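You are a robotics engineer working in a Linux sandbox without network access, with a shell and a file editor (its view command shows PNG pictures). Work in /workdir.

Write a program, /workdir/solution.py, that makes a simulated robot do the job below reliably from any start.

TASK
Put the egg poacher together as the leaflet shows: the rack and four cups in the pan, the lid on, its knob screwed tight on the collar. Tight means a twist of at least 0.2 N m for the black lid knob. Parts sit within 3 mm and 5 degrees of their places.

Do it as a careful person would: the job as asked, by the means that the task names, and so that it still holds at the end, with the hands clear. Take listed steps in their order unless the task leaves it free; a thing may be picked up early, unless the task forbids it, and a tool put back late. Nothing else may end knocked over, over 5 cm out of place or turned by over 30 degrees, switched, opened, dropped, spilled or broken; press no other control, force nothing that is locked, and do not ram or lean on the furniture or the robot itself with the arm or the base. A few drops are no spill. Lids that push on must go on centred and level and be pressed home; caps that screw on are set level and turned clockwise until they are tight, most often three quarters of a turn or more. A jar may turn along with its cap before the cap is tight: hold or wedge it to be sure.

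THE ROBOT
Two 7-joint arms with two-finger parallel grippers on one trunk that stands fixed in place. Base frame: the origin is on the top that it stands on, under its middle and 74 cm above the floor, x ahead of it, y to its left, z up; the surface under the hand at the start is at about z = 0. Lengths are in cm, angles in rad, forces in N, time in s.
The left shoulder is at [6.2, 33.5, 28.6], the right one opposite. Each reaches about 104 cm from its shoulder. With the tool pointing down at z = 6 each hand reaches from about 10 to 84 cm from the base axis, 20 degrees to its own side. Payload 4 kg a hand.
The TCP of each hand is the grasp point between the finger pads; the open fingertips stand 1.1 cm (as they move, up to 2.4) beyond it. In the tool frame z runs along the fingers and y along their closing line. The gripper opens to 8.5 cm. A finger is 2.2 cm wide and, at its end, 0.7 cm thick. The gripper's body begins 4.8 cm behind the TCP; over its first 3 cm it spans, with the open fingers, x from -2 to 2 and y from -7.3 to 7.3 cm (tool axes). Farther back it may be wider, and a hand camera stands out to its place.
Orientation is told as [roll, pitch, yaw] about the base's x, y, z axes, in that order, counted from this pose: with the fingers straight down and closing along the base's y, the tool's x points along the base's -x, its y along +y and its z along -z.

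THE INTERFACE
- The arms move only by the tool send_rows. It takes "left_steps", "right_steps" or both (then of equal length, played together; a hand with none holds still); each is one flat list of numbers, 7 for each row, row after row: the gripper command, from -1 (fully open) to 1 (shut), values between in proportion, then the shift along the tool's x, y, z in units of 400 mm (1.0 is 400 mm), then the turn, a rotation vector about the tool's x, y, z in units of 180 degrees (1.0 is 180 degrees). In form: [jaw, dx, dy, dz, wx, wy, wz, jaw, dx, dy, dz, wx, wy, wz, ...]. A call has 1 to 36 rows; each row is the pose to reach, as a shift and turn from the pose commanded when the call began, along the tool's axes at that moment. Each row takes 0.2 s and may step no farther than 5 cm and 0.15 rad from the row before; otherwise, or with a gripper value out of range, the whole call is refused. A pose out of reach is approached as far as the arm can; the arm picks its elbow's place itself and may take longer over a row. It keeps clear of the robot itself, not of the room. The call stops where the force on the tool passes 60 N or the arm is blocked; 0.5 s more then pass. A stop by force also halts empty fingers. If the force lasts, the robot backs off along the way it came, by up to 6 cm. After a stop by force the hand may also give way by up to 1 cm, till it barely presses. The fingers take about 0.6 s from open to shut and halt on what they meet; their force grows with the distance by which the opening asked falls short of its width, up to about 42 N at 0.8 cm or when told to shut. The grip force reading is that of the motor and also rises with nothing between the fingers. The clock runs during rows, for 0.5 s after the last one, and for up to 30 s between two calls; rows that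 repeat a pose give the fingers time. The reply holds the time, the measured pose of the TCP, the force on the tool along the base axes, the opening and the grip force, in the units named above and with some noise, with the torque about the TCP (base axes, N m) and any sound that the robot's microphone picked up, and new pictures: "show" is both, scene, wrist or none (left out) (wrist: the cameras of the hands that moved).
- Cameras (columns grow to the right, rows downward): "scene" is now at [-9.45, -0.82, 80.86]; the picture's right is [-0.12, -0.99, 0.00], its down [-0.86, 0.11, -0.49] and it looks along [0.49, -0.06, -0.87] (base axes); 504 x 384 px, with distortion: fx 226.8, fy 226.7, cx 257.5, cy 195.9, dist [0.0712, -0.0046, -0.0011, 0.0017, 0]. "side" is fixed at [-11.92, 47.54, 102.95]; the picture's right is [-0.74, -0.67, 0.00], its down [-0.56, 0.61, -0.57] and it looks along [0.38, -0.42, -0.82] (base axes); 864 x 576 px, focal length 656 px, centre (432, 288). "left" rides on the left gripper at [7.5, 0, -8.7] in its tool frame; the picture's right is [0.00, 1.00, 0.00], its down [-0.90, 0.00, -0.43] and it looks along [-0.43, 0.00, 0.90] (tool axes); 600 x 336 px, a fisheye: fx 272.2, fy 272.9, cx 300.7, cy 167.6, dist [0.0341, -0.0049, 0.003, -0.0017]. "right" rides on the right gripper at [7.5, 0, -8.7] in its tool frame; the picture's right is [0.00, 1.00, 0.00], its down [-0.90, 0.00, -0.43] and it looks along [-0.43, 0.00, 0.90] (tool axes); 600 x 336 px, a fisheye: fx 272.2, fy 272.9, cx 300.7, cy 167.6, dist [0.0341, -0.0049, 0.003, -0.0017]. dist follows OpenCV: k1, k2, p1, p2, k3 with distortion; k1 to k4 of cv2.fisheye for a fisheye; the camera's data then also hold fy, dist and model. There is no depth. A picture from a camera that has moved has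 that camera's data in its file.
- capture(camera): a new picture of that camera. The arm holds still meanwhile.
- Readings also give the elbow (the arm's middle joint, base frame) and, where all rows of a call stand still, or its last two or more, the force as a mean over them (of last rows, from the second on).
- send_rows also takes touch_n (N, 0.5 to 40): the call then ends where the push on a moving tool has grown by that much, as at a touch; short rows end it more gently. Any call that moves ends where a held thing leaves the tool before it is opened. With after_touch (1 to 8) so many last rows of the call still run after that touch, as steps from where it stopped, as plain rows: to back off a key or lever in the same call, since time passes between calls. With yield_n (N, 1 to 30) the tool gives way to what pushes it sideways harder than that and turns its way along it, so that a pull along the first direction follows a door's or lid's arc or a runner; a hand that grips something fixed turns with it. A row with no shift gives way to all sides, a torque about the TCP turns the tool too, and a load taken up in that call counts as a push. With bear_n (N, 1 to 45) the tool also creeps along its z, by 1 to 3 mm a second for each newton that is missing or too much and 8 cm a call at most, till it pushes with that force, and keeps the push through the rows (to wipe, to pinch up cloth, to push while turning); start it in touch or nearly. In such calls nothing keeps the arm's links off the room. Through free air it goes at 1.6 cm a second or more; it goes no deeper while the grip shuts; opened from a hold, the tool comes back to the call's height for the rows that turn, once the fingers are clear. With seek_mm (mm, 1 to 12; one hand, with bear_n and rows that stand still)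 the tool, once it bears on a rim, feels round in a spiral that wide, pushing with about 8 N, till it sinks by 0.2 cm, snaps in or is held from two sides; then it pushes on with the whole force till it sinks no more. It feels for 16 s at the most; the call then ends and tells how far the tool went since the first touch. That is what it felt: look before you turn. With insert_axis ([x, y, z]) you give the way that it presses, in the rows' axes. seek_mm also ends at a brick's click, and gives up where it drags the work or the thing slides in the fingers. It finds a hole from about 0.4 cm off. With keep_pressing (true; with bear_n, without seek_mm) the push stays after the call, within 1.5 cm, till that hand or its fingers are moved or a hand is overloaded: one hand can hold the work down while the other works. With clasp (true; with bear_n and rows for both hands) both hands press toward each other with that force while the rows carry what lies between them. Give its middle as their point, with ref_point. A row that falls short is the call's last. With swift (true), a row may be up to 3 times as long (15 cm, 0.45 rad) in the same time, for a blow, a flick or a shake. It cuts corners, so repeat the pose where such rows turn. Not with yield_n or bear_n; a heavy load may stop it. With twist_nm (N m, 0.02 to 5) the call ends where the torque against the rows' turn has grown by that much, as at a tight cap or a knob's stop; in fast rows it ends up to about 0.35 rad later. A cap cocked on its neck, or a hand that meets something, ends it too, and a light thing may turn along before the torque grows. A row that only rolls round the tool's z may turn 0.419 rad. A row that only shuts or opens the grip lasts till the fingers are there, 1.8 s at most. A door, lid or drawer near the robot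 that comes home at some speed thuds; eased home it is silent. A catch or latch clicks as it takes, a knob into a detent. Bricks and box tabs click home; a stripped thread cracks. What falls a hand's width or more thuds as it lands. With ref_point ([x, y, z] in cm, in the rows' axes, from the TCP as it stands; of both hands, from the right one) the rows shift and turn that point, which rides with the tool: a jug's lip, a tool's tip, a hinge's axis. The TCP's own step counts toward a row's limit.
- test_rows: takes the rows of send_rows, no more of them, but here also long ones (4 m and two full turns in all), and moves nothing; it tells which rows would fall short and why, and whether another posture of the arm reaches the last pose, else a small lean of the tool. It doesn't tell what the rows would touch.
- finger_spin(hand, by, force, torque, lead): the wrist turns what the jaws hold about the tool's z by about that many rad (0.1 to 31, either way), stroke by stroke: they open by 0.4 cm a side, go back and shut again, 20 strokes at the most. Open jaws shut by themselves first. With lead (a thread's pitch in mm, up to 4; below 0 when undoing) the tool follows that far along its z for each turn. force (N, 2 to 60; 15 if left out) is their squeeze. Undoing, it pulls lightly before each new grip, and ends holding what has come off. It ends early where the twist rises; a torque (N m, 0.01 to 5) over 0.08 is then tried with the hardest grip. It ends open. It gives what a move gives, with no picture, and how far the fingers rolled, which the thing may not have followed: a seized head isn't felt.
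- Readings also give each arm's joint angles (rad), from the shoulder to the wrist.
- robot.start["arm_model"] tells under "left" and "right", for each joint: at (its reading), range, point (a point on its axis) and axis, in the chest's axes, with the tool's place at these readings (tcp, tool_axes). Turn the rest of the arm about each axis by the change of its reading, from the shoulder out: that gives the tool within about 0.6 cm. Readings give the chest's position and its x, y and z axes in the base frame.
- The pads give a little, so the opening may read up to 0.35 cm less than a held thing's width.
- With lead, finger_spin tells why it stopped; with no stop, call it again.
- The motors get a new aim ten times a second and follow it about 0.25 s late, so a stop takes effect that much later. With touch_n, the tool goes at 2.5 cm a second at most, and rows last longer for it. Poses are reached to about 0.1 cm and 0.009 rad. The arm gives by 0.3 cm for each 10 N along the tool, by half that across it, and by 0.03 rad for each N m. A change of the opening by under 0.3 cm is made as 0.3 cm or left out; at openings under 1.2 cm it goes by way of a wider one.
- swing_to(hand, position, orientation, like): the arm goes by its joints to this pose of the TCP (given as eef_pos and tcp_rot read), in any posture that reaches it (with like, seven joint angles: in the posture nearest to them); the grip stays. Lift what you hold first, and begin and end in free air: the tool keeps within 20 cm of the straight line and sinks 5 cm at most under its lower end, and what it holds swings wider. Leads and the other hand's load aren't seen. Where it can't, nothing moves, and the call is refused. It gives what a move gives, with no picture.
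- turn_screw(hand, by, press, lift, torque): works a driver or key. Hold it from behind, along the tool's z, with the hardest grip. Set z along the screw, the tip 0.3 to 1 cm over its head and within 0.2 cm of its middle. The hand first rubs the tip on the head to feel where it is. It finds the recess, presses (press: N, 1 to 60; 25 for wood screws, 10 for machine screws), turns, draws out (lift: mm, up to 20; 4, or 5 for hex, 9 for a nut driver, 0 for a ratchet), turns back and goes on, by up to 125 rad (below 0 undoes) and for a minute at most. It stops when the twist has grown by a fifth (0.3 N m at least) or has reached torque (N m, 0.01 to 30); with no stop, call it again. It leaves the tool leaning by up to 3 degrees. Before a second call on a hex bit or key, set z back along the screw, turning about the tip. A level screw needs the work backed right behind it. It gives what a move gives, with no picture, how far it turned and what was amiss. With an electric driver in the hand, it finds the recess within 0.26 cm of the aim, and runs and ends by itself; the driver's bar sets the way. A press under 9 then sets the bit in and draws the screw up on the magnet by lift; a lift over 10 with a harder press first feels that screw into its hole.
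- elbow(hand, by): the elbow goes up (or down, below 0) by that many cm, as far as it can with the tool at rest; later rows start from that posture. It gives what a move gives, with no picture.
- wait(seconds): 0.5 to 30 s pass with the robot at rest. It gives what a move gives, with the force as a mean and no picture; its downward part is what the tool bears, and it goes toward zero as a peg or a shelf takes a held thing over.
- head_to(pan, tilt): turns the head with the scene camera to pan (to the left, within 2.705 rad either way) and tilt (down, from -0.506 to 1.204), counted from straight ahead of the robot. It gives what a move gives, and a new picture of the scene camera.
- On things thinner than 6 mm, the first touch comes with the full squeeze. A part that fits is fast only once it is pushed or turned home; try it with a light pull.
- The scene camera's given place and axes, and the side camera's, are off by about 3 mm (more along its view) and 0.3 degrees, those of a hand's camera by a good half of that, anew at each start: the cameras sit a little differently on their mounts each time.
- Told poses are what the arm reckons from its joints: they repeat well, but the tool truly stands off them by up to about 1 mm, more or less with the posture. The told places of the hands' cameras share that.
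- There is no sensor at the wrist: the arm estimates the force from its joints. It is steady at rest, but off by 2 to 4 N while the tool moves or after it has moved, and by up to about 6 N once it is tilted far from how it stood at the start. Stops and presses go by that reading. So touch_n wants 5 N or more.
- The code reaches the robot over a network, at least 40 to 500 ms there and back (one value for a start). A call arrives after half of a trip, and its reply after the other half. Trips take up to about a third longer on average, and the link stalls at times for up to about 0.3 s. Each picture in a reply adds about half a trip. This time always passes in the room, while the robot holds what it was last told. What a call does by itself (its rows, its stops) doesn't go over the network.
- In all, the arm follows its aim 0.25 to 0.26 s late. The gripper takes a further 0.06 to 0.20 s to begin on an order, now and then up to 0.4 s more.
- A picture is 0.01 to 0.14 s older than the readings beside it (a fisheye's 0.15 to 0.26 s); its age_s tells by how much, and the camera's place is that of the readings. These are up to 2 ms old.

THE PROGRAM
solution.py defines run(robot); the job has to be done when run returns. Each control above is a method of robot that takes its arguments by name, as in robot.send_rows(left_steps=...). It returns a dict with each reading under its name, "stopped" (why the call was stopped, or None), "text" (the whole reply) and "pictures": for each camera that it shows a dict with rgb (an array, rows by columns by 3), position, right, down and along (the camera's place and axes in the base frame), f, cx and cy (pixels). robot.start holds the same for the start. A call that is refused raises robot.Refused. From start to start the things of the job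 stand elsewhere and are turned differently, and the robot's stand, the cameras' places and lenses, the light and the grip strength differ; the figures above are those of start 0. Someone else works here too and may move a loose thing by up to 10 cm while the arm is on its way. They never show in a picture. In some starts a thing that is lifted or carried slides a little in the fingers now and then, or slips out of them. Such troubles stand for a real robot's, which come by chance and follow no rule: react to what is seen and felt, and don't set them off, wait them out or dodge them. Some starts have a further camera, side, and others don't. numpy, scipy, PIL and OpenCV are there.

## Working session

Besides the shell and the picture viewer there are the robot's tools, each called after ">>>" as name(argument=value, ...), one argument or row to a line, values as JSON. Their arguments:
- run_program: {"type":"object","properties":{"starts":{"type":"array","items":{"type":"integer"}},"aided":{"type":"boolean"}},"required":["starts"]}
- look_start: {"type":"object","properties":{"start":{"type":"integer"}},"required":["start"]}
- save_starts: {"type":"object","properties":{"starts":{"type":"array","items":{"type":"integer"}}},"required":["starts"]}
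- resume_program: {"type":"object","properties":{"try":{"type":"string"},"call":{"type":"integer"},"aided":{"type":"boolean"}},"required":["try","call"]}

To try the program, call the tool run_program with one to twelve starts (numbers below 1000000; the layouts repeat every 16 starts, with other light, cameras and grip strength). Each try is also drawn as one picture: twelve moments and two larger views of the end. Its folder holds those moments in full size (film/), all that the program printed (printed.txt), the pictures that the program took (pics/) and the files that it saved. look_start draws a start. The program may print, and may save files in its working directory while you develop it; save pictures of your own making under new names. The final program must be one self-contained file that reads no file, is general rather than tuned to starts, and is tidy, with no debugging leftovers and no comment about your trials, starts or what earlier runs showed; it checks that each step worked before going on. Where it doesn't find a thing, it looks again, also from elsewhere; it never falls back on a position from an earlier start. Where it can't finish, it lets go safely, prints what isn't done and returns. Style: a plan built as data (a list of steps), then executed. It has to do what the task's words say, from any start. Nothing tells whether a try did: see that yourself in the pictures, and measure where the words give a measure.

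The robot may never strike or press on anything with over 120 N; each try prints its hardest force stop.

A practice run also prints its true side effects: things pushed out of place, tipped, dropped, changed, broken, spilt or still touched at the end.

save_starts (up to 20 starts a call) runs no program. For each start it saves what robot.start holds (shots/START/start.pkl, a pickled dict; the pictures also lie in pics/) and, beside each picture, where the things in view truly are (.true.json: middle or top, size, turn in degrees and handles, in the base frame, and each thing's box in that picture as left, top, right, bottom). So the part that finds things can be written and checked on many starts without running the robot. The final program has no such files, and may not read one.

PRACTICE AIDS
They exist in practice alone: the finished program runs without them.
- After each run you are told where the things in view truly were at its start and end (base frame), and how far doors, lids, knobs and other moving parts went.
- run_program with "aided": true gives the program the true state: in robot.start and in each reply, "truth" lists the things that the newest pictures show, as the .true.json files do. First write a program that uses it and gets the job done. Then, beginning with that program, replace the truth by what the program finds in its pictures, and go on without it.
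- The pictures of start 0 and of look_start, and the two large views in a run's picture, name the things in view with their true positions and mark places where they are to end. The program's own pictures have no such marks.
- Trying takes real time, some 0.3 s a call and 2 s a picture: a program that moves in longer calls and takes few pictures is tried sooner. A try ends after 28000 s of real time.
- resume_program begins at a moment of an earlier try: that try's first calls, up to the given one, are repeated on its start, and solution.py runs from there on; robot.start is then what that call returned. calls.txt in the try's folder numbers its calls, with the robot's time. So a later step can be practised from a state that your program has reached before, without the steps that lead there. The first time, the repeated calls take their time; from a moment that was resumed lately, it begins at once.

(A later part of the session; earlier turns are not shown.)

```bash
cd /workdir && cat src/d_view.py src/e_parts.py
```

```text
# ---------------------------------------------------------------- pictures

STEEL, DARK, ORANGE, EITHER = range(4)
PALE, BLACK, WARM = range(3)


def blocked(eye, points, balls):
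    """Which points are hidden from the eye behind any of these balls."""
    rays, centres = points - eye, balls[:, :3] - eye
    length = np.linalg.norm(rays, axis=-1, keepdims=True)
    along = rays / length @ centres.T
    return ((along > 0) & (along < length) & (dot(centres, centres) - along ** 2 < balls[:, 3] ** 2)).any(-1)


class View:
    """One picture, told in channels that count from the mat's colour, and what may hide things in it."""

    def __init__(self, picture, balls, mount=None):
        self.camera = picture
        told = Pose(np.array(picture["position"]), np.array([picture[way] for way in ("right", "down", "along")]).T)
        self.eye = told @ mount if mount else told
        self.balls = balls[np.linalg.norm(balls[:, :3] - self.eye.at, axis=1) > balls[:, 3]]
        self.held = None
        rgb = cv2.GaussianBlur(np.asarray(picture["rgb"], np.float32), (0, 0), 0.7)
        red, green, blue = np.moveaxis(rgb / self.mat_colour(rgb), -1, 0)
        self.size = red.shape
        grey, warmth = (red + green + blue) / 3, (red - blue) / (red + blue + 0.1)
        self.channels = np.dstack([4 * (red - blue), -1.5 * grey, red + green - 2 * blue])
        self.shades = np.dstack([warmth, grey])

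    @staticmethod
    def mat_colour(rgb):
        colours = cv2.GaussianBlur(rgb, (0, 0), 2)[::4, ::4].reshape(-1, 3)
        colours = colours[colours[:, 2] > 0.5 * np.median(colours[:, 2]) + 10]
        blueness = colours[:, 2] / (colours[:, 0] + 10)
        return np.median(colours[blueness >= np.percentile(blueness, 92)], axis=0)

    def project(self, points):
        x, y, z = np.moveaxis((points - self.eye.at) @ self.eye.axes, -1, 0)
        camera = self.camera
        if camera.get("model") == "fisheye":
            radius = np.maximum(np.hypot(x, y), 1e-9)
            angle = np.arctan2(radius, z)
            scale = angle * np.polyval([*camera["dist"][::-1], 1], angle ** 2) / radius
            x, y = x * scale, y * scale
        else:
            x, y = x / np.maximum(z, 1e-2), y / np.maximum(z, 1e-2)
            k1, k2, p1, p2, k3 = camera.get("dist", np.zeros(5))
            r2 = np.minimum(x * x + y * y, 4.0)
            scale = 1 + r2 * (k1 + r2 * (k2 + r2 * k3))
            x, y = x * scale + 2 * p1 * x * y + p2 * (r2 + 2 * x * x), y * scale + p1 * (r2 + 2 * y * y) + 2 * p2 * x * y
        return np.stack([camera["f"] * x + camera["cx"], camera.get("fy", camera["f"]) * y + camera["cy"]], -1) - 0.5

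    def shows(self, points, through_load=False):
        """Which points lie in the picture with neither the robot nor its load in front."""
        pixels, rays = self.project(points), points - self.eye.at
        seen = ((pixels > 3) & (pixels < np.array(self.size[::-1]) - 4)).all(-1)
        seen &= unit(rays) @ self.eye.axes[:, 2] > np.cos(1.03)
        seen[seen] = ~blocked(self.eye.at, points[seen], self.balls)
        if self.held and not through_load:
            for height, inner, outer in self.held.kind.looks.screens:
                middle, axis = self.held.pose.place([height * UP])[0], self.held.pose.axes[:, 2]
                share = (middle - self.eye.at) @ axis / np.minimum(rays @ axis, -1e-6)
                off = np.linalg.norm(self.eye.at + share[..., None] * rays - middle, axis=-1)
                seen &= (share > 1) | (off < inner) | (off > outer)
        return seen

    def sample(self, image, pixels):
        return cv2.remap(image, pixels.astype(np.float32), None, cv2.INTER_CUBIC, borderMode=cv2.BORDER_REPLICATE)

    def colours(self, points):
        return self.sample(self.channels, self.project(points))

    def distance_from(self, contours):
        """How many pixels each pixel lies from the nearest of these polygons."""
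        drawn = cv2.polylines(np.ones(self.size, np.uint8), [line for line in contours if line is not None], True, 0)
        return np.minimum(cv2.distanceTransform(drawn, cv2.DIST_L2, 3), 1e3)

    def chart(self, cells):
        """The tones of a level grid of points, each from 0 on the bare mat to 1, and which points are seen."""
        seen = self.shows(cells)
        warmth, grey = np.moveaxis(self.sample(self.shades, self.project(cells)), -1, 0)
        pale = np.clip((warmth - 0.015) / 0.11, 0, 1)
        bare = seen * (1.01 - pale) + 1e-6
        light = ndimage.gaussian_filter(grey * bare, 8) / ndimage.gaussian_filter(bare, 8) + 1e-3
        return np.clip([pale, (0.9 - grey / light) / 0.45, (warmth - 0.22) / 0.25], 0, 1), seen


# ---------------------------------------------------------------- fitting outlines to edges

FAINT = 0.05


@dataclass(frozen=True)
class Rim:
    """The outline of a turned shape, by the (radius, height) of its corners; of a hole, with `way` -1."""
    channel: int
    corners: tuple
    count: int
    centre: tuple = (0.0, 0.0, 0.0)
    way: float = 1.0

    def edge(self, eye):
        """Points, the ways along the outline and out of the channel's stuff, and which points the eye sees on it."""
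        radii, heights = np.repeat(self.corners, self.count, axis=0).T
        radial = np.tile(heading(around(self.count)), (len(self.corners), 1))
        points, along = radii[:, None] * radial + heights[:, None] * UP, np.cross(UP, radial)
        out = unit(np.cross(along, points - (eye - self.centre)[..., None, :]))
        out *= np.sign(dot(out, radial))[..., None]
        extent = np.max([radius * apart(out, [0, 0]) + height * out[..., 2] for radius, height in self.corners], axis=0)
        return self.centre + points, along, self.way * out, extent < dot(out, points) + 1e-3


@dataclass(frozen=True)
class Bar:
    """One side of a straight bar of this radius; `out` points roughly to that side."""
    channel: int
    ends: tuple
    out: tuple
    radius: float = 0.0
    count: int = 6

    def edge(self, eye):
        start, end = np.array(self.ends)
        points = np.linspace(start, end, self.count)
        along = np.tile(unit(end - start), (self.count, 1))
        out = unit(np.cross(along, points - eye))
        out *= np.sign(out @ self.out)[:, None]
        return points + self.radius * out, along, out, np.ones(self.count, bool)


def with_either(falls):
    return np.dstack([falls, np.hypot(falls[..., STEEL], falls[..., DARK]) / 1.5])


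@dataclass
class Trace:
    """An outline laid over a picture: its visible points, and how steeply each channel falls across it."""
    points: np.ndarray
    across: np.ndarray
    steps: np.ndarray
    fall: np.ndarray
    share: float

    @staticmethod
    def of(view, outline, pose, reach, through_load=False):
        edges = [piece.edge(pose.own(view.eye.at)) for piece in outline]
        points, along, out, outmost = (np.concatenate(part) for part in zip(*edges))
        channels = np.repeat([piece.channel for piece in outline], [len(edge[0]) for edge in edges])
        points = pose.place(points)
        seen = outmost & view.shows(points, through_load)
        if seen.sum() < 8:
            return None
        points, along, out, channels = points[seen], along[seen], out[seen], channels[seen]
        pixels = view.project(points)
        along, out = (view.project(points + 0.02 * way @ pose.axes.T) - pixels for way in (along, out))
        across = unit(along[:, ::-1] * [1, -1])
        across *= np.where(dot(across, out) < 0, -1, 1)[:, None]
        steps = np.arange(-reach - 2, reach + 2.1, 0.5)
        lines = view.sample(view.channels, pixels[:, None] + steps[:, None] * across[:, None])
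        falls = with_either(-2 * ndimage.gaussian_filter1d(lines, 1.4, axis=1, order=1, mode="nearest"))
        return Trace(points, across, steps[3:-3], falls[np.arange(len(points)), 3:-3, channels], seen[outmost].mean())

    def offsets(self, reach):
        """How far out, in pixels, the likeliest edge lies at each point, and whether there is one."""
        before, middle, after = self.fall[:, :-2], self.fall[:, 1:-1], self.fall[:, 2:]
        peaks = (middle > before) & (middle >= after) & (middle > FAINT)
        merit = peaks * np.sqrt(np.clip(middle, 0, 0.5)) * np.exp(-0.5 * (self.steps[1:-1] / reach) ** 2)
        best = np.arange(len(merit)), merit.argmax(1)
        between = (before[best] - after[best]) / np.minimum(before[best] - 2 * middle[best] + after[best], -1e-9)
        return self.steps[1:-1][best[1]] + 0.25 * np.clip(between, -1, 1), peaks[best]


@dataclass
class Fit:
    """A fitted pose, the share of its outline in sight, the share of that on edges, and its level uncertainty."""
    pose: Pose
    shown: float = 0.0
    support: float = 0.0
    doubt: float = np.inf


def best_of(fits):
    return max(fits, key=lambda found: found.support)


def fit(view, outline, guess, leeway, axes=np.eye(3), reaches=(8, 5, 3, 2, 2), through_load=False):
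    """Moves an outline onto the picture's edges. `leeway` tells how far it may shift and turn along `axes`."""
    leeway, change = np.array(leeway, float), np.zeros(6)

    def posed(change):
        return Pose(guess.at + axes @ (leeway * change)[:3], turn(axes @ (leeway * change)[3:]) @ guess.axes)

    for reach in reaches:
        pose = posed(change)
        trace = Trace.of(view, outline, pose, reach, through_load)
        if trace is None:
            return Fit(guess)
        offsets, found = trace.offsets(reach)
        own, pixels = pose.inverse().place(trace.points), view.project(trace.points)
        rates = np.stack([dot(view.project(posed(change + 0.01 * way).place(own)) - pixels, trace.across) / 0.01
                          for way in np.eye(6)], 1)
        step = np.zeros(6)
        for scale in (reach, reach / 2, reach / 3, reach / 4):
            weights = found / (1 + ((offsets - rates @ step) / scale) ** 2) ** 2
            normal = rates.T * weights @ rates + np.eye(6)
            step = np.linalg.solve(normal, rates.T @ (weights * offsets) - change)
        change = change + step
    spread = axes @ (np.linalg.inv(normal) * np.outer(leeway, leeway))[:3, :3] @ axes.T
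    support = np.mean(found & (np.abs(offsets - rates @ step) < 1.5))
    return Fit(posed(change), trace.share, support, np.sqrt(np.linalg.eigvalsh(spread[:2, :2])[-1]))


def camera_mount(view, opening):
    """How a hand's camera truly sits on its mount, judged by where it sees the open finger pads."""
    tip, half, pads = tip_reach(opening) - 0.02, 1.035, []
    for side in (-1, 1):
        inner, outer = side * (opening / 2 - 0.01), side * (opening / 2 + 0.71)
        pads += [Bar(DARK, ((-half, inner, tip - 0.5), (-half, inner, tip - 3.0)), (-1, -side, 0), count=12),
                 Bar(DARK, ((-0.7, inner, tip), (0.7, inner, tip)), (0, -side, 1), count=12),
                 Bar(DARK, ((1.1, inner + side * 0.15, tip - 0.28), (1.1, outer - side * 0.15, tip - 0.28)), UP),
                 Bar(DARK, ((half, outer, tip - 0.4), (half, outer, tip - 0.9)), (0, side, 0))]
    tool = view.eye @ CAMERA.inverse()
    guesses = tool.place(0.2 * np.vstack([np.zeros(3), np.eye(3), -np.eye(3)]))
    found = best_of(fit(view, pads, Pose(at, tool.axes), [0.2, 0.2, 0.2, 0, 0, 0], reaches=(6, 4, 2, 2))
                    for at in guesses)
    return replace(found, pose=Pose((tool.at - found.pose.at) @ view.eye.axes))


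# ---------------------------------------------------------------- the parts

@dataclass(frozen=True)
class Grip:
    """A way to pinch a part at `contact` above its foot, with the fingertips `depth` below that.

    It goes across the part's middle, or with an `offset` round a wall that stands on these `sides` of it.
    """
    width: float
    opening: float
    release: float
    contact: float
    depth: float
    leans: tuple
    offset: float = 0.0
    sides: tuple = tuple(around(24)[:12])
    slant: float = 0.0
    squeeze: float = 0.0

    def frames(self):
        """The places of contact in the part's frame, each with its y axis along the closing line."""
        side, flip = np.array(list(product(self.sides, (np.pi / 2, -np.pi / 2)))).T
        axes = spin(side) @ turn([0.0, self.slant, 0.0]) @ spin(flip)
        return Pose(self.offset * heading(side) + self.contact * UP, axes)

    def tools(self, depth):
        """The tool's pose in such a frame for each lean, with the contact in the middle of the pads."""
        lean = np.array(self.leans)
        axes, slope = tool_axes(0 * lean, lean), np.maximum(np.abs(lean), 1e-3)
        side_edge = depth * np.tan(slope)
        end_edge = np.minimum(depth / np.tan(slope), 2 * PAD_HALF / np.cos(slope) - side_edge)
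        way = np.where(lean < 0, 1.0, -1.0)[:, None]
        corner = -depth * UP - way * np.outer((end_edge - side_edge) / 2, [1, 0, 0])
        return Pose(corner - way * PAD_HALF * axes[..., 0] - tip_reach(self.width) * axes[..., 2], axes)


@dataclass(frozen=True)
class Looks:
    """How a part shows in pictures, told in its own frame.

    `bands` are rings at `height`: (inner radius, outer radius, tone, how much of that tone they hold).
    `marks` are where the picture changes on the way round; they tell its yaw, which repeats every `period`.
    `screens` are the flat rings by which it hides other things: (height, inner radius, outer radius).
    """
    outline: tuple
    height: float
    bands: tuple
    screens: tuple = ()
    marks: tuple = ()
    period: float = 0.0

    @property
    def turns(self):
        """Whether the outline itself shows the yaw."""
        return 0 < self.period < 2 * np.pi


@dataclass(frozen=True)
class Kind:
    """A kind of part. Its bulk is told as upright cylinders: (x, top, radius), in its own frame.

    It is seated with `grip`. The `rough_grips` only serve to set it down where and how that grip can take it.
    """
    name: str
    count: int
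    looks: Looks
    bulk: tuple
    grip: Grip = None
    rough_grips: tuple = ()
    onto: str = None
    seats: tuple = ()
    topples: bool = False

    @property
    def radius(self):
        return self.bulk[0][2]

    @property
    def top(self):
        return max(top for _, top, _ in self.bulk)

    def balls(self):
        size = min(self.radius / 2, 1.4)
        ring = (self.radius - size + 0.2) * heading(around(int(2 + 2.2 * self.radius))) + size * UP
        return np.c_[ring, np.full(len(ring), size)]

    def dip(self, tilt):
        """How far it reaches below the middle of its foot when it is tilted so."""
        corners = (*self.looks.outline[0].corners, (0, 0))
        return np.max([radius * np.sin(tilt) - height * np.cos(tilt) for radius, height in corners], axis=0)


def turned_seats(height, count):
    return tuple(Pose(height * UP, spin(yaw)) for yaw in around(count))


SLIGHT = (0.0, -0.15, 0.15, -0.3, 0.3)
STEEP = (*SLIGHT, -0.45, 0.45, -0.6, 0.6, -0.75, 0.75, -0.87, 0.9, 1.02)
HOLES = np.pi / 4 + around(4)
HOLE_CIRCLE = 5.3
TAB_CIRCLE = 3.15

RACK_GRIP = Grip(width=1.6, opening=3.8, release=3.0, contact=2.0, depth=1.0, leans=SLIGHT)
LID_GRIP = Grip(width=0.55, opening=2.8, release=2.2, contact=5.6, depth=0.9, leans=SLIGHT)
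COLLAR_GRIP = Grip(width=4.0, opening=5.6, release=5.2, contact=0.4, depth=0.32, leans=SLIGHT)
KNOB_GRIP = Grip(width=3.55, opening=5.2, release=4.8, contact=2.05, depth=1.45, leans=SLIGHT)
TAB_GRIP = Grip(width=0.45, opening=2.2, release=1.3, contact=3.9, depth=0.75, leans=SLIGHT[:3],
                offset=TAB_CIRCLE, sides=(0.0,))
WALL_GRIP = Grip(width=0.75, opening=2.4, release=2.0, contact=2.75, depth=0.9, leans=SLIGHT,
                 offset=3.05, sides=tuple(around(8)[1:]), slant=0.26)
FLANGE_GRIP = Grip(width=6.65, opening=WIDEST, release=WIDEST, contact=2.75, depth=1.3, leans=STEEP, squeeze=6.0)
CUP_GRIPS = (FLANGE_GRIP, WALL_GRIP, replace(TAB_GRIP, contact=4.2, depth=0.5, leans=SLIGHT))

HANDLES = (*(Bar(DARK, ((end * 13.1, -1.5, 4.1), (end * 13.1, 1.5, 4.1)), (side, 0, 0), 0.43, 8)
             for end, side in product((-1, 1), repeat=2)),
           *(Bar(DARK, ((end * 11.2, leg * 2.78, 3.7), (end * 12.2, leg * 2.78, 3.7)), (0, side, 0), 0.43, 4)
             for end, leg, side in product((-1, 1), repeat=3)))
PAN = Looks((Rim(STEEL, ((10.26, 5.56),), 90), *HANDLES),
            5.5, ((0, 3.5, PALE, 1), (3.5, 7, PALE, 1), (8, 9.8, PALE, 1), (11, 12.5, PALE, 0.05)),
            marks=tuple(product((-12.4, -11.9, -11.4, 11.4, 11.9, 12.4), (-3.2, -2.35, 2.35, 3.2), (3.7,))), period=np.pi)
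RACK = Looks((Rim(STEEL, ((9.9, 0.2),), 90),
              *(Rim(EITHER, ((3.18, 0.2),), 24, HOLE_CIRCLE * heading(yaw)) for yaw in HOLES)),
             0.2, ((0, 2, PALE, 0.95), (3.5, 7, PALE, 0.3), (8.6, 9.6, PALE, 0.95), (10.5, 11.5, PALE, 0.05)),
             screens=((0.1, 0, 10.1),),
             marks=tuple(HOLE_CIRCLE * heading(yaw) + 3.18 * heading(yaw + side * angle) + 0.2 * UP
                         for yaw, side, angle in product(HOLES, (-1, 1), (1.2, 1.6, 2.0, 2.4))), period=np.pi / 2)
LID = Looks((Rim(STEEL, ((10.45, 0.78),), 120), Rim(STEEL, ((9.56, 0.93),), 30, way=-1)),
            0.9, ((3, 8.5, PALE, 0.2), (9.5, 10.4, PALE, 0.8), (11.2, 12.2, PALE, 0)),
            screens=((0.6, 9.0, 10.8),))
CUP = Looks((Rim(ORANGE, ((3.48, 2.88), (3.48, 2.68), (2.14, 0)), 60),),
            2.8, ((0, 2, WARM, 1), (2, 3.3, WARM, 1), (4.5, 5.5, WARM, 0.05)),
            screens=((2.8, 0, 3.7), (1.2, 0, 2.9), (0, 0, 2.4)),
            marks=tuple(product((2.95, 3.15, 3.35), (-0.88, 0.88), np.linspace(2.88, 4.6, 4))), period=2 * np.pi)
COLLAR = Looks((Rim(EITHER, ((2.07, 0.58),), 48), Rim(DARK, ((0.29, 0.9),), 24)),
               0.6, ((0.5, 1.7, PALE, 0.95), (0.5, 1.7, BLACK, 0), (2.7, 3.7, PALE, 0.05)),
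               screens=((0.3, 0, 2.3),))
KNOB = Looks((Rim(DARK, ((1.68, 2.7), (1.7, 1.52), (1.12, 0)), 48),),
             2.3, ((0, 1.4, BLACK, 0.95), (2.8, 3.8, BLACK, 0.05), (2.8, 3.8, PALE, 0)),
             screens=((2.6, 0, 2.0), (1.3, 0, 2.0), (0, 0, 1.4)))

KINDS = {kind.name: kind for kind in (
    Kind("pan", 1, PAN, ((0, 5.6, 10.4), (-10.8, 5.4, 3.9), (10.8, 5.4, 3.9))),
    Kind("rack", 1, RACK, ((0, 0.2, 9.9), (0, 2.8, 0.8)), RACK_GRIP, (replace(RACK_GRIP, leans=STEEP[:9]),),
         "pan", turned_seats(4.4, 4)),
    Kind("lid", 1, LID, ((0, 3.0, 10.4), (0, 4.4, 8.0), (0, 6.5, 0.3)), LID_GRIP, (replace(LID_GRIP, leans=STEEP[:9]),),
         "pan", turned_seats(4.9, 24)),
    Kind("cup", 4, CUP, ((0, 2.9, 3.5), (TAB_CIRCLE, 4.6, 0.9)), TAB_GRIP, CUP_GRIPS,
         "rack", tuple(Pose(HOLE_CIRCLE * heading(yaw) - 2.3 * UP, spin(yaw)) for yaw in HOLES), topples=True),
    Kind("collar", 1, COLLAR, ((0, 0.9, 2.05),), COLLAR_GRIP, (replace(COLLAR_GRIP, leans=STEEP[:11]),),
         "lid", turned_seats(4.4, 24)),
    Kind("knob", 1, KNOB, ((0, 2.8, 1.75),), KNOB_GRIP, (replace(KNOB_GRIP, leans=STEEP),),
         "lid", turned_seats(5.7, 24), topples=True),
)}

# A loose part stands upright on the mat. Of a stray one it is only known where it was last.
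LOOSE, STRAY, HELD, PLACED = "loose", "stray", "held", "placed"


@dataclass(eq=False)
class Part:
    kind: Kind
    pose: Pose
    state: str = LOOSE

    @property
    def middle(self):
        return self.pose.place([self.kind.looks.height * UP])[0]

    def contour(self, view):
        """The polygon that the part fills in a picture, or None if it is out of sight."""
        points = self.pose.place(self.kind.looks.outline[0].edge(self.pose.own(view.eye.at))[0])
        return cv2.convexHull(view.project(points).round().astype(np.int32)) if view.shows(points).any() else None

    def posts(self):
        tops = self.pose.place([[x, 0, top] for x, top, _ in self.kind.bulk])
        radii = np.array(self.kind.bulk)[:, 2]
        return np.c_[tops[:, :2], np.maximum(tops[:, 2], self.pose.at[2]) + radii * np.sin(self.pose.tilt), radii]

    def grasps(self, grip):
        """The tool's poses in the part's frame. Grips across it come from above, however it lies."""
        frames = grip.frames()
        if grip.offset:
            return Pose.stack([tool for frame in frames for tool in frame @ grip.tools(grip.depth)])
        upward, across = self.pose.axes[2], frames.axes[..., 1]
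        ahead = unit(np.cross(across, upward))
        frames = Pose(frames.at, np.stack([ahead, across, np.cross(ahead, across)], -1))
        room = grip.contact * upward[2] + self.kind.dip(self.pose.tilt) - grip.width / 2 * np.abs(across @ upward)
        depths = np.minimum(room - 0.08, grip.depth)
        return Pose.stack([tool for frame, depth in zip(frames, depths) if depth > 0.7 * depths.max()
                           for tool in frame @ grip.tools(depth)])
```

```bash
cd /workdir && cat src/f_find.py
```

```text
# ---------------------------------------------------------------- searching the mat

CELL = 0.5
HEADROOM = 4.0
LIKE = 0.3
HUNT = 10.0


def grid(low, high):
    x, y = np.meshgrid(np.arange(low[0], high[0], CELL), np.arange(low[1], high[1], CELL), indexing="ij")
    return np.dstack([x, y, 0 * x])


def best_stretch(merits, places):
    """The ends of the stretch over which the merits add up to the most."""
    total = np.cumsum(merits)
    end = (total - np.minimum.accumulate(total)).argmax()
    return places[total[:end + 1].argmin()], places[end]


def find_room(views):
    """Finds the edges of the blue mat, and the foot of the leaflet that hides its far middle."""
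    cells = grid((-20, -100), (100, 100))
    charts = [view.chart(cells) for view in views]
    seen = np.any([seen for _, seen in charts], axis=0)
    blue = seen * (1 - 2 * np.min([np.where(seen, tones[PALE], 1) for tones, seen in charts], axis=0))
    right, left = best_stretch((blue + 0.4 * seen)[40:180].sum(0), cells[0, :, 1])
    inside = (cells[0, :, 1] > right) & (cells[0, :, 1] < left)
    near, far = best_stretch((blue + 0.6 * seen)[:, inside].sum(1), cells[:, 0, 0])
    foot = np.zeros((12, int(LEAFLET_WIDTH / CELL) + 12))
    foot[:6, 6:-6], foot[6:, 6:-6], foot[6:, :6], foot[6:, -6:] = 1, -1, 1, 1
    room = Room(right, left, near, far, None)
    merit = cv2.filter2D(blue, -1, foot) * room.on_mat(cells, 12)
    room.leaflet = cells.reshape(-1, 3)[merit.argmax()]
    if min(left - right, far - near) < 60 or merit.max() < 0.25 * np.abs(foot).sum():
        raise Setback("the mat and its leaflet are not in sight")
    return room


def spot(views, kind, cells, room):
    """The places where the views look like such a part standing on these cells, the likest first."""
    looks = kind.looks
    points = cells + looks.height * UP
    tones, weight = 0, 0
    for view in views:
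        chart, seen = view.chart(points)
        seen = seen & room.on_mat(cast(view.eye.at, points, 0.0), 1.0)
        tones, weight = tones + chart * seen, weight + 1.0 * seen
    misfit = 0
    for inner, outer, tone, share in looks.bands:
        span = np.arange(-round(outer / CELL), round(outer / CELL) + 1) * CELL
        radius = np.hypot(span[:, None], span)
        ring = 1.0 * ((radius >= inner) & (radius <= outer))
        held, total, shown = (cv2.filter2D(chart, -1, ring / ring.sum(), borderType=cv2.BORDER_CONSTANT)
                              for chart in (tones[tone], weight, np.minimum(weight, 1)))
        misfit = misfit + (held / np.maximum(total, 1e-3) - share) ** 2 + 0.2 * (1 - shown) ** 2 + (shown < 0.2)
    misfit = np.sqrt(misfit / len(looks.bands))
    best = (misfit < LIKE) & (misfit == ndimage.minimum_filter(misfit, int(2 * kind.radius / CELL)))
    best &= room.on_mat(cells, kind.radius - 2) & (room.from_leaflet(cells) > kind.radius - 2)
    order = np.argsort(misfit[best])
    return cells[best][order], misfit[best][order]


def facing(views, looks, pose):
    """The pose, turned about its own axis so that the part's marks fall where the pictures show them."""
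    if not looks.marks:
        return pose
    turns = spin(np.arange(-looks.period / 2, looks.period / 2, 0.04))
    marks, merit = np.array(looks.marks) @ turns.swapaxes(1, 2), 0
    for view in views:
        flat = cast(pose.own(view.eye.at), marks, marks[..., 2].min())
        before, after = (pose.place(flat + way * unit(np.cross(UP, flat))) for way in (-0.14, 0.14))
        seen = view.shows(before) & view.shows(after)
        change = np.minimum(np.linalg.norm(view.colours(after) - view.colours(before), axis=-1), 0.3) * seen
        merit = merit + change.sum(1) / (seen.sum(1) + 0.3 * seen.shape[1])
    return Pose(pose.at, pose.axes @ turns[merit.argmax()])


def fit_standing(view, looks, guess):
    """Fits a part that can only have slid and turned on what it stands on."""
    reach = np.clip(0.6 * view.camera["f"] / np.linalg.norm(guess.at - view.eye.at), 4, 10)
    return fit(view, looks.outline, guess, [0.4, 0.4, 0, 0, 0, 0.04 * looks.turns], reaches=(round(reach), 4, 3, 2, 2))


def fit_free(view, looks, guess, axes=np.eye(3), through_load=False):
    """Fits a part that may also have sunk or tilted, and believes that only where the picture clearly shows it."""
    yaw = 0.04 * looks.turns
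    level, free = (fit(view, looks.outline, guess, leeway, axes, (14, 8, 4, 2, 2), through_load)
                   for leeway in ([0.3, 0.3, 0, 0, 0, yaw], [0.3, 0.3, 0.5, 0.03, 0.1, yaw]))
    return free if free.support > max(level.support + 0.1, 0.68) else level


class Layout:
    """What is known of the room and of the parts in it."""

    def __init__(self, room):
        self.room = room
        self.parts = []

    def known(self, kind, *states):
        return [part for part in self.parts if part.kind is kind and (part.state in states or not states)]

    def lacking(self):
        return [kind for kind in KINDS.values() if len(self.known(kind)) < kind.count]

    def assembled(self):
        return [part for part in self.parts if part.state == PLACED]

    def base_for(self, kind):
        return self.known(KINDS[kind.onto], PLACED)[0]

    def landmark(self):
        """The part whose outline tells where the poacher stands."""
        return (self.known(KINDS["lid"], PLACED) or self.known(KINDS["pan"]))[0]

    def free_seats(self, kind):
        base, taken = self.base_for(kind), self.known(kind, PLACED)
        return Pose.stack([seat for seat in kind.seats
                           if all(apart((base.pose @ seat).at, part.pose.at) > 2 for part in taken)])

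    def posts(self, without=()):
        return np.vstack([NOTHING, *(part.posts() for part in self.parts if part.state != HELD and part not in without)])

    def gap(self, places, without=()):
        """How far these places are from the nearest part."""
        posts = self.posts(without)
        return (apart(places[..., None, :], posts) - posts[:, 3]).min(-1, initial=np.inf)

    def clear_height(self, at):
        """The height at which a hand and its load may pass over this place."""
        posts = self.posts()
        return max([KINDS["lid"].top, *posts[apart(posts, at) < 20, 2]]) + HEADROOM

    def free_spots(self, part, shoulders):
        """Bare places on the mat where a part can be set down, those handy for both arms first."""
        spots = np.array([[x, y, 0.0] for x in range(18, 52, 3) for y in range(-60, 61, 3)])
        gap = np.minimum(self.gap(spots, [part]), self.room.from_furniture(spots) - 6)
        reach = np.array([apart(spots, shoulder) for shoulder in shoulders])
        cost = 0.1 * np.maximum(reach.max(0) - 58, 0) + 0.4 * np.maximum(33 - reach.min(0), 0)
        cost += 0.5 * np.maximum(part.kind.radius + 8 - gap, 0) + 0.3 * np.maximum(24 - apart(spots, [0, 0]), 0)
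        good = (gap > part.kind.radius + 3) & self.room.on_mat(spots, part.kind.radius + 4)
        return spots[good][np.argsort(cost[good])]

    def cells(self):
        return grid((self.room.near, self.room.right), (self.room.far, self.room.left))

    def discover(self, views):
        """Adds the parts that are lacking, as far as the views show them on the mat."""
        for kind in self.lacking():
            for at, misfit in zip(*spot(views, kind, self.cells(), self.room)):
                if kind in self.lacking() and self.gap(at) > kind.radius - 2:
                    best = max((fit_standing(view, kind.looks, facing([view], kind.looks, Pose(at))) for view in views),
                               key=lambda found: found.shown * found.support)
                    if best.shown * best.support > 0.25 + 2 * misfit:
                        self.parts.append(Part(kind, best.pose, LOOSE if kind.onto else PLACED))

    def blind_spot(self, views, robot, tried):
        """The middle of the largest patch of the mat that none of the views shows well, or None."""
        cells = self.cells()
        seen = np.any([ndimage.minimum_filter(view.shows(cells + UP), 13) for view in views], axis=0)
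        taken = np.vstack([robot[robot[:, 2] < 3], *([*at, 5.0] for at in tried)])
        hidden = ~seen & (self.gap(cells) > 2) & (apart(cells[..., None, :], taken) > taken[:, 3] + 1.5).all(-1)
        hidden &= (self.room.from_furniture(cells) > 4) & (cells[..., 0] > 0)
        area = ndimage.gaussian_filter(1.0 * hidden, 8) * hidden
        return cells.reshape(-1, 3)[area.argmax()] if hidden.any() else None

    def moving_with(self, part):
        return self.assembled() if part.state == PLACED else [part]

    def guesses(self, part, view, afresh):
        if not afresh:
            yield part.pose
        root = self.moving_with(part)[0]
        places = spot([view], root.kind, grid(root.pose.at - 26, root.pose.at + 26), self.room)[0]
        places = places[(apart(places, root.pose.at) < 14) & (self.gap(places, self.moving_with(part)) > 0)]
        for at in [*sorted(places[:4], key=lambda at: apart(at, root.pose.at)), *[root.pose.at] * afresh]:
            yield facing([view], root.kind.looks, Pose(at, root.pose.axes)) @ root.pose.inverse() @ part.pose

    def track(self, part, view, afresh=False):
        """Finds a part again in a close view and tells how far it lay from where it was thought to be."""
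        looks = part.kind.looks
        for guess in self.guesses(part, view, afresh):
            found = fit_standing(view, looks, guess)
            if found.support > 0.52 and found.doubt < 0.1:
                pose = facing([view], looks, found.pose) if afresh and not looks.turns else found.pose
                shift, change = apart(pose.at, part.pose.at), pose @ part.pose.inverse()
                for member in self.moving_with(part):
                    member.pose = (change @ member.pose).level(member.pose.at[2])
                return shift
        if part.state == LOOSE:
            part.state = STRAY
        raise Setback(f"the {part.kind.name} is not where it was")

    def confirm(self, part, target, view):
        """Counts a part as placed if the picture shows it on its seat, else as stray."""
        found = fit_free(view, part.kind.looks, target)
        part.pose, part.state = target, STRAY
        if found.support < 0.5:
            raise Setback(f"the {part.kind.name} is not to be seen on its seat")
        if np.linalg.norm(found.pose.at - target.at) > 0.75 or np.linalg.norm(target.turn_to(found.pose)) > 0.08:
            raise Setback(f"the {part.kind.name} sits askew")
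        part.state = PLACED

    def resting(self, part, middles, axes):
        """Poses about these middles, raised out of what lies beneath or let down onto what could hold them up."""
        kind, posts, base = part.kind, self.posts([part]), self.base_for(part.kind)
        poses = Pose(middles - kind.looks.height * axes[..., 2], axes)
        within = apart(middles, base.pose.at) < base.kind.radius - kind.radius
        floor = within * (base.pose.at[2] + min(kind.seats[0].at[2], base.kind.bulk[0][1]) - 0.5)
        under = apart(middles[:, None], posts) < posts[:, 3] + kind.radius
        low = poses.at[:, 2] - kind.dip(poses.tilt)
        return poses.shifted(np.outer(np.clip(low, floor, (under * posts[:, 2]).max(1)) - low, UP))


class Quest:
    """The search for a stray part in some close views. Edges that may be those of its look-alikes count for less."""

    def __init__(self, layout, part, views, seed):
        self.layout, self.part, self.kind, self.views = layout, part, part.kind, views
        self.random = np.random.default_rng(seed)
        self.steepest = np.pi if self.kind.topples else 0.7
        alike = [other for other in layout.parts
                 if other.state in (LOOSE, PLACED) and abs(other.kind.radius / self.kind.radius - 1) < 0.1]
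        self.distances = [view.distance_from([other.contour(view) for other in alike]) for view in views]

    def contrast(self, poses, blur, discount):
        """For each of many poses, how much of the outline has an edge of the right kind no farther off than `blur`."""
        total = 0
        for view, distance in zip(self.views, self.distances):
            hits, count = 0, 0
            for rim in self.kind.looks.outline:
                points, _, out, outmost = replace(rim, count=round(2.6 * np.sqrt(rim.count))).edge(poses.own(view.eye.at))
                inside, outside = (view.project(poses.place(points + way * out)) for way in (-min(blur, 0.45), blur))
                fall = with_either(view.sample(view.channels, inside) - view.sample(view.channels, outside))
                merit = np.maximum(fall[..., rim.channel], 0.3 * fall[..., rim.channel])
                merit /= np.abs(fall[..., rim.channel]) + 0.35
                claimed = view.sample(distance, (inside + outside) / 2) < apart(inside, outside) / 2 + 2.5
                hits, count = hits + (outmost * merit * (1 - discount * claimed)).sum(1), count + outmost.sum(1)
            total = total + hits / count
        return total / len(self.views)

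    def search(self, centre, span, batches, blurs, discount):
        """Tries poses at random about a centre and jostles the best ones ever less. Gives a batch of one."""
        kind, random, count = self.kind, self.random, 4000

        def rated(middles, axes, blur):
            poses = self.layout.resting(self.part, middles, axes)
            middles, possible = poses.at + kind.looks.height * axes[..., 2], poses.tilt <= self.steepest
            for twin in self.layout.known(kind, LOOSE, PLACED):
                possible &= np.linalg.norm(middles - twin.middle, axis=1) > 0.9
            return middles, axes, possible * (self.contrast(poses, blur, discount) - 0.01 * poses.tilt)

        def scattered():
            tilt = np.arccos(random.uniform(np.cos(self.steepest), 1, count)) * (random.random(count) > 0.25)
            axes = turn(tilt[:, None] * heading(random.uniform(0, 7, count))) @ spin(random.uniform(0, 7, count))
            return centre + span * random.uniform(-1, 1, (count, 3)), axes

        middles, axes, merit = map(np.concatenate, zip(*(rated(*scattered(), blurs[0]) for _ in range(batches))))
        for blur, kept in zip(np.geomspace(*blurs, 15), np.geomspace(30 * batches, 4, 15).astype(int)):
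            keep, brood = np.argsort(-merit)[:kept], max(10, 600 // kept)
            size = np.tile(1.5 * blur * np.linspace(0, 1, brood) ** 1.5, kept)[:, None]
            shift, twist = random.normal(0, size, (2, len(size), 3))
            middles, axes, merit = rated(np.repeat(middles[keep], brood, 0) + shift,
                                         turn(twist / kind.radius) @ np.repeat(axes[keep], brood, 0), blur)
            best = brood * np.arange(kept) + merit.reshape(kept, brood).argmax(1)
            middles, axes, merit = middles[best], axes[best], merit[best]
        return self.layout.resting(self.part, middles, axes)[[merit.argmax()]]

    def refined(self, rough):
        """The best fit close to a rough pose."""
        looks = self.kind.looks
        poses = self.search(rough.place([looks.height * UP])[0], 1.3, 4, (0.3, 0.08), 0.0)
        own, whole = (self.contrast(poses, 0.15, discount)[0] for discount in (0.75, 0.0))
        pose = facing(self.views, looks, poses[0])
        fits = [fit(view, looks.outline, pose, [0.02, 0.02, 0.02, 0, 0, 0], reaches=(2,)) for view in self.views]
        return Fit(pose, support=np.mean([found.support for found in fits]) * np.clip(own / whole, 0, 1))

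    def near(self, place):
        """The best fit round about this place, or on the free seat next to it."""
        rough = self.search(np.array([*place[:2], 6]), np.array([HUNT, HUNT, 6]), 16, (0.7, 0.2), 0.75)[0]
        seats = self.layout.base_for(self.kind).pose @ self.layout.free_seats(self.kind)
        seat = seats[apart(seats.at, place).argmin()]
        return best_of(map(self.refined, [rough, rough, *[seat] * int(apart(seat.at, place) < HUNT)]))
```

```bash
cd /workdir && cat src/g_hand.py src/h_crew.py
```

```text
# ---------------------------------------------------------------- driving the hands

class Rig:
    """The robot's controls and its newest readings."""

    def __init__(self, robot):
        self.robot = robot
        self.state = dict(robot.start)
        self.cameras = list(robot.start["pictures"])

    def call(self, control, **arguments):
        try:
            reply = getattr(self.robot, control)(**arguments)
        except self.robot.Refused as refusal:
            raise Setback(f"{control} was refused: {refusal}") from refusal
        self.state.update(reply)
        return reply

    def rest(self):
        self.call("wait", seconds=0.5)

    def picture(self, camera):
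        return self.call("capture", camera=camera)["pictures"][camera]


@dataclass
class Load:
    """A held part, and the tool's pose in that part's frame."""
    part: Part
    grip: Grip
    grasp: Pose

    def balls(self):
        return np.vstack([hand_balls(self.grip.release), moved(self.part.kind.balls(), self.grasp.inverse())])


class Hand:
    def __init__(self, rig, side):
        self.rig, self.side = rig, side
        chest = Pose(np.array(rig.state["chest position"]), np.array(rig.state["chest axes"]).T)
        self.arm = Arm(rig.state["arm_model"][side], chest)
        self.asked = self.width
        self.mount = Fit(Pose(np.zeros(3)), support=0.65)
        self.load = None

    def reading(self, name):
        return np.array(self.rig.state[f"{self.side}_{name}"], float)

    @property
    def pose(self):
        return Pose(self.reading("eef_pos"), Rotation.from_euler("xyz", self.reading("tcp_rot")).as_matrix() @ TOOL_DOWN)

    @property
    def posture(self):
        return self.reading("joint angles")

    @property
    def width(self):
        return float(self.reading("gripper_width"))

    def balls(self):
        return self.load.balls() if self.load else hand_balls(self.width)

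    def bulk(self, postures=None):
        """The balls of the whole arm, as it stands or in all of these postures."""
        postures = self.posture[None] if postures is None else postures
        limbs = self.arm.balls(postures, hand_balls(self.width))
        return np.vstack([self.arm.base, *(limb.reshape(-1, 4) for limb in limbs)])

    def holds(self, grip):
        return -0.25 < self.width - grip.width < 0.4

    def move(self, control, **arguments):
        """Makes a move, keeps track of the load and tells why the move was stopped, if it met something."""
        stopped = self.rig.call(control, **arguments)["stopped"] or ""
        if self.load:
            part = self.load.part
            part.pose = self.pose @ self.load.grasp.inverse()
            if not self.holds(self.load.grip):
                self.load, part.pose, part.state = None, part.pose.level(0.0), STRAY
                raise Setback(f"the {part.kind.name} slipped out of the fingers")
        return "" if "left the tool" in stopped else stopped

    def rows(self, count, shift=np.zeros(3), twist=np.zeros(3), **guards):
        """Even rows to a shift and a turn in the tool's own axes."""
        jaw = np.clip(1 - 2 * self.asked / WIDEST, -1, 1)
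        steps = [float(value) for k in range(1, count + 1)
                 for value in (jaw, *(shift * k / count / 40), *(twist * k / count / np.pi))]
        return self.move("send_rows", **{f"{self.side}_steps": steps}, **guards)

    def jaws(self, opening):
        self.asked = opening
        self.rows(1)

    def line(self, goal, stride=3.0, **guards):
        """Goes straight to the goal. With a guard it tells whether something stopped it."""
        for _ in range(3):
            start = self.pose
            shift, twist = start.axes.T @ (goal.at - start.at), start.axes.T @ start.turn_to(goal)
            count = min(int(max(np.linalg.norm(shift) / stride, np.linalg.norm(twist) / 0.1)) + 1, 36)
            stopped = self.rows(count, shift, twist, **guards)
            if stopped and guards:
                return True
            if np.linalg.norm(self.pose.at - goal.at) < 0.6 and np.linalg.norm(self.pose.turn_to(goal)) < 0.05:
                return False
            if stopped:
                break
        raise Setback(f"the {self.side} hand fell short ({stopped or 'out of reach'})")

    def roll(self, angle, stride, **guards):
        """Turns clockwise about the tool's own axis, and tells whether something stopped it."""
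        return bool(self.rows(int(abs(angle) / stride) + 1, twist=angle * UP, **guards))

    def swing(self, posture):
        tool = self.arm.forward(posture[None])[0][0]
        angles = Rotation.from_matrix(tool.axes @ TOOL_DOWN).as_euler("xyz")
        for _ in range(2):
            stopped = self.move("swing_to", hand=self.side, position=tool.at.tolist(), orientation=angles.tolist(),
                                like=posture.tolist())
            if np.linalg.norm(self.pose.at - tool.at) < 1.5 and np.linalg.norm(self.pose.turn_to(tool)) < 0.1:
                return
            if stopped:
                break
        raise Setback(f"the {self.side} arm did not arrive ({stopped or 'out of reach'})")


# ---------------------------------------------------------------- getting about and looking

@dataclass
class Way:
    """A posture of one arm, straight above the tool's goal of that index."""
    cost: float
    hand: Hand
    index: int
    posture: np.ndarray
    load: Load = None


class Crew:
    """The two arms and their cameras."""

    def __init__(self, robot):
        self.rig = Rig(robot)
        self.hands = [Hand(self.rig, side) for side in SIDES]
        self.layout = None

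    def other(self, hand):
        return self.hands[hand is self.hands[0]]

    def space(self, hand, carried, without=(), partner=None):
        """The room for one arm, with the other arm in the postures given, else parked."""
        robot = self.other(hand).bulk(PARKED[None] if partner is None else partner)
        return Space(hand.arm, carried, self.layout.room, np.vstack([MAST, robot]), self.layout.posts(without))

    def ways(self, hand, space, goals, rise, costs):
        index, postures, cost = space.postures(goals, rise)
        cost += costs[index] + 0.35 * np.abs(postures - hand.posture).max(1)
        return [Way(c, hand, i, q) for c, i, q in sorted(zip(cost, index, postures), key=lambda way: way[0])]

    def switch_cost(self, hand):
        return 0.3 * np.abs(self.other(hand).posture - PARKED).max()

    def reach(self, hand, posture):
        """Swings an arm to a posture round whatever is in the way; False if no route is found."""
        space = self.space(hand, hand.balls(), partner=self.other(hand).posture[None])
        space.floor, space.posts = KINDS["lid"].top + 1.5, space.posts + [0, 0, 1.2, 0.5]
        upward = hand.arm.forward(np.array([hand.posture, posture]))[0].axes[:, 2]
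        sway = 0.3 + 2 * np.arccos(min(dot(*upward), 1.0)) if hand.load else np.pi
        route = space.route(hand.posture, posture, sway)
        for stop in route or ():
            if np.abs(stop - hand.posture).max() > 0.06:
                hand.swing(stop)
        return route is not None

    def rise(self, hand):
        """Lifts a hand straight up till it and its load are above everything on the mat."""
        short = self.layout.clear_height(hand.pose.at) - bottom(moved(hand.balls(), hand.pose))
        if short > 0.5:
            hand.line(hand.pose.shifted(short * UP))

    def park(self, hand):
        self.rise(hand)
        if not self.reach(hand, PARKED):
            raise Setback(f"the {hand.side} arm has no way to its rest")

    def park_both(self):
        for hand in sorted(self.hands, key=lambda hand: -abs(hand.pose.at[1])):
            self.park(hand)

    def go(self, ways, alone=True):
        """Takes the cheapest of these ways that an arm can get to."""
        for way in sorted(ways, key=lambda way: way.cost)[:8]:
            if alone:
                self.park(self.other(way.hand))
            self.rise(way.hand)
            if self.reach(way.hand, way.posture):
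                return way
        raise Setback("no arm can get there")

    def robot_balls(self):
        return np.vstack([MAST, *(hand.bulk() for hand in self.hands)])

    def view(self, camera):
        """A picture taken at rest."""
        self.rig.rest()
        picture, hand = self.rig.picture(camera), dict(zip(SIDES, self.hands)).get(camera)
        if hand and hand.mount.support < 0.97 and hand.width > WIDEST - 0.2:
            hand.mount = best_of([hand.mount, camera_mount(View(picture, NOTHING), hand.width)])
        leaflet = self.layout.room.leaflet_balls() if self.layout else NOTHING
        view = View(picture, np.vstack([self.robot_balls(), leaflet]), hand and hand.mount.pose)
        view.held = hand and hand.load and hand.load.part
        return view

    def look_at(self, middle, radius, side=None):
        """Brings a hand's camera near a place: steeply above it, or slanting from the side given."""
        yaw, lean = np.array(list(product(around(12), (0.0, -0.3, -0.6, 0.3)))).T
        axes = tool_axes(yaw, lean)
        eyes = middle - (19 + 1.3 * radius) * axes @ CAMERA.axes @ unit(np.array([0.0, -0.12, 1.0]))
        goals = Pose(eyes - axes @ CAMERA.at, axes)
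        costs = 1.5 * np.abs(lean) if side is None else 2.5 * np.abs(lean + 0.3) + 2.5 * np.abs(wrap(yaw - side))
        rim, ways = middle + min(radius, 4) * heading(around(8)), []
        for hand in self.hands:
            space = self.space(hand, hand_balls(WIDEST))
            space.floor = KINDS["lid"].top + 2.5
            hidden = [blocked(eye, rim, np.vstack([space.robot, hand.arm.base])).mean() for eye in eyes]
            ways += self.ways(hand, space, goals, 0.0, costs + 8 * np.array(hidden) + self.switch_cost(hand))
        return self.view(self.go(ways).hand.side)

    def inspect(self, part, attempt):
        """Takes a close look at a part to learn just where it lies; each attempt looks from another side."""
        view = self.look_at(part.middle, part.kind.radius, 2.4 * attempt if attempt else None)
        self.layout.track(part, view, afresh=True)
        return view

    def overviews(self):
        """Views of the whole mat, and then ever more of them: one for each place that was hidden."""
        self.park_both()
        views, tried = [self.view(camera) for camera in self.rig.cameras], []
        while len(tried) < 7:
            yield views
            tried.append(self.layout.blind_spot(views, self.robot_balls(), tried))
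            if tried[-1] is None:
                return
            with suppress(Setback):
                views.append(self.look_at(tried[-1], 7.0))

    def search(self):
        """Looks for the parts that are lacking."""
        for views in self.overviews():
            self.layout.discover(views)
            if not self.layout.lacking():
                return

    def haunts(self, part):
        """Where a stray part may lie: where it was last, wherever the mat looks like it, and on the poacher."""
        yield part.pose.at
        for views in self.overviews():
            places = spot(views, part.kind, self.layout.cells(), self.layout.room)[0]
            yield from places[self.layout.gap(places, [part]) > -1][:2]
            yield self.layout.landmark().pose.at

    def hunt(self, part, attempt):
        """Finds a stray part, however it lies, by looking at one likely place after another from three sides."""
        best, tried, landmark = Fit(part.pose), [], self.layout.landmark()
        for count, place in enumerate(self.haunts(part)):
            if all(apart(place, other) > HUNT / 2 for other in tried):
                tried.append(place)
                views = [self.look_at(place * [1, 1, 0] + 4 * UP, 7.0, side) for side in around(3) + attempt]
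                if apart(place, landmark.pose.at) < 2 * HUNT:
                    with suppress(Setback):
                        self.layout.track(landmark, views[0])
                best = best_of([best, self.layout.locate(part, place, views)])
            if best.support > max(0.85 - 0.15 * count, 0.45):
                part.pose = best.pose
                if part.pose.tilt < 0.1 and part.pose.at[2] < 0.4:
                    part.pose, part.state = part.pose.level(0.0), LOOSE
                return
        raise Setback(f"the {part.kind.name} is nowhere to be seen")
```

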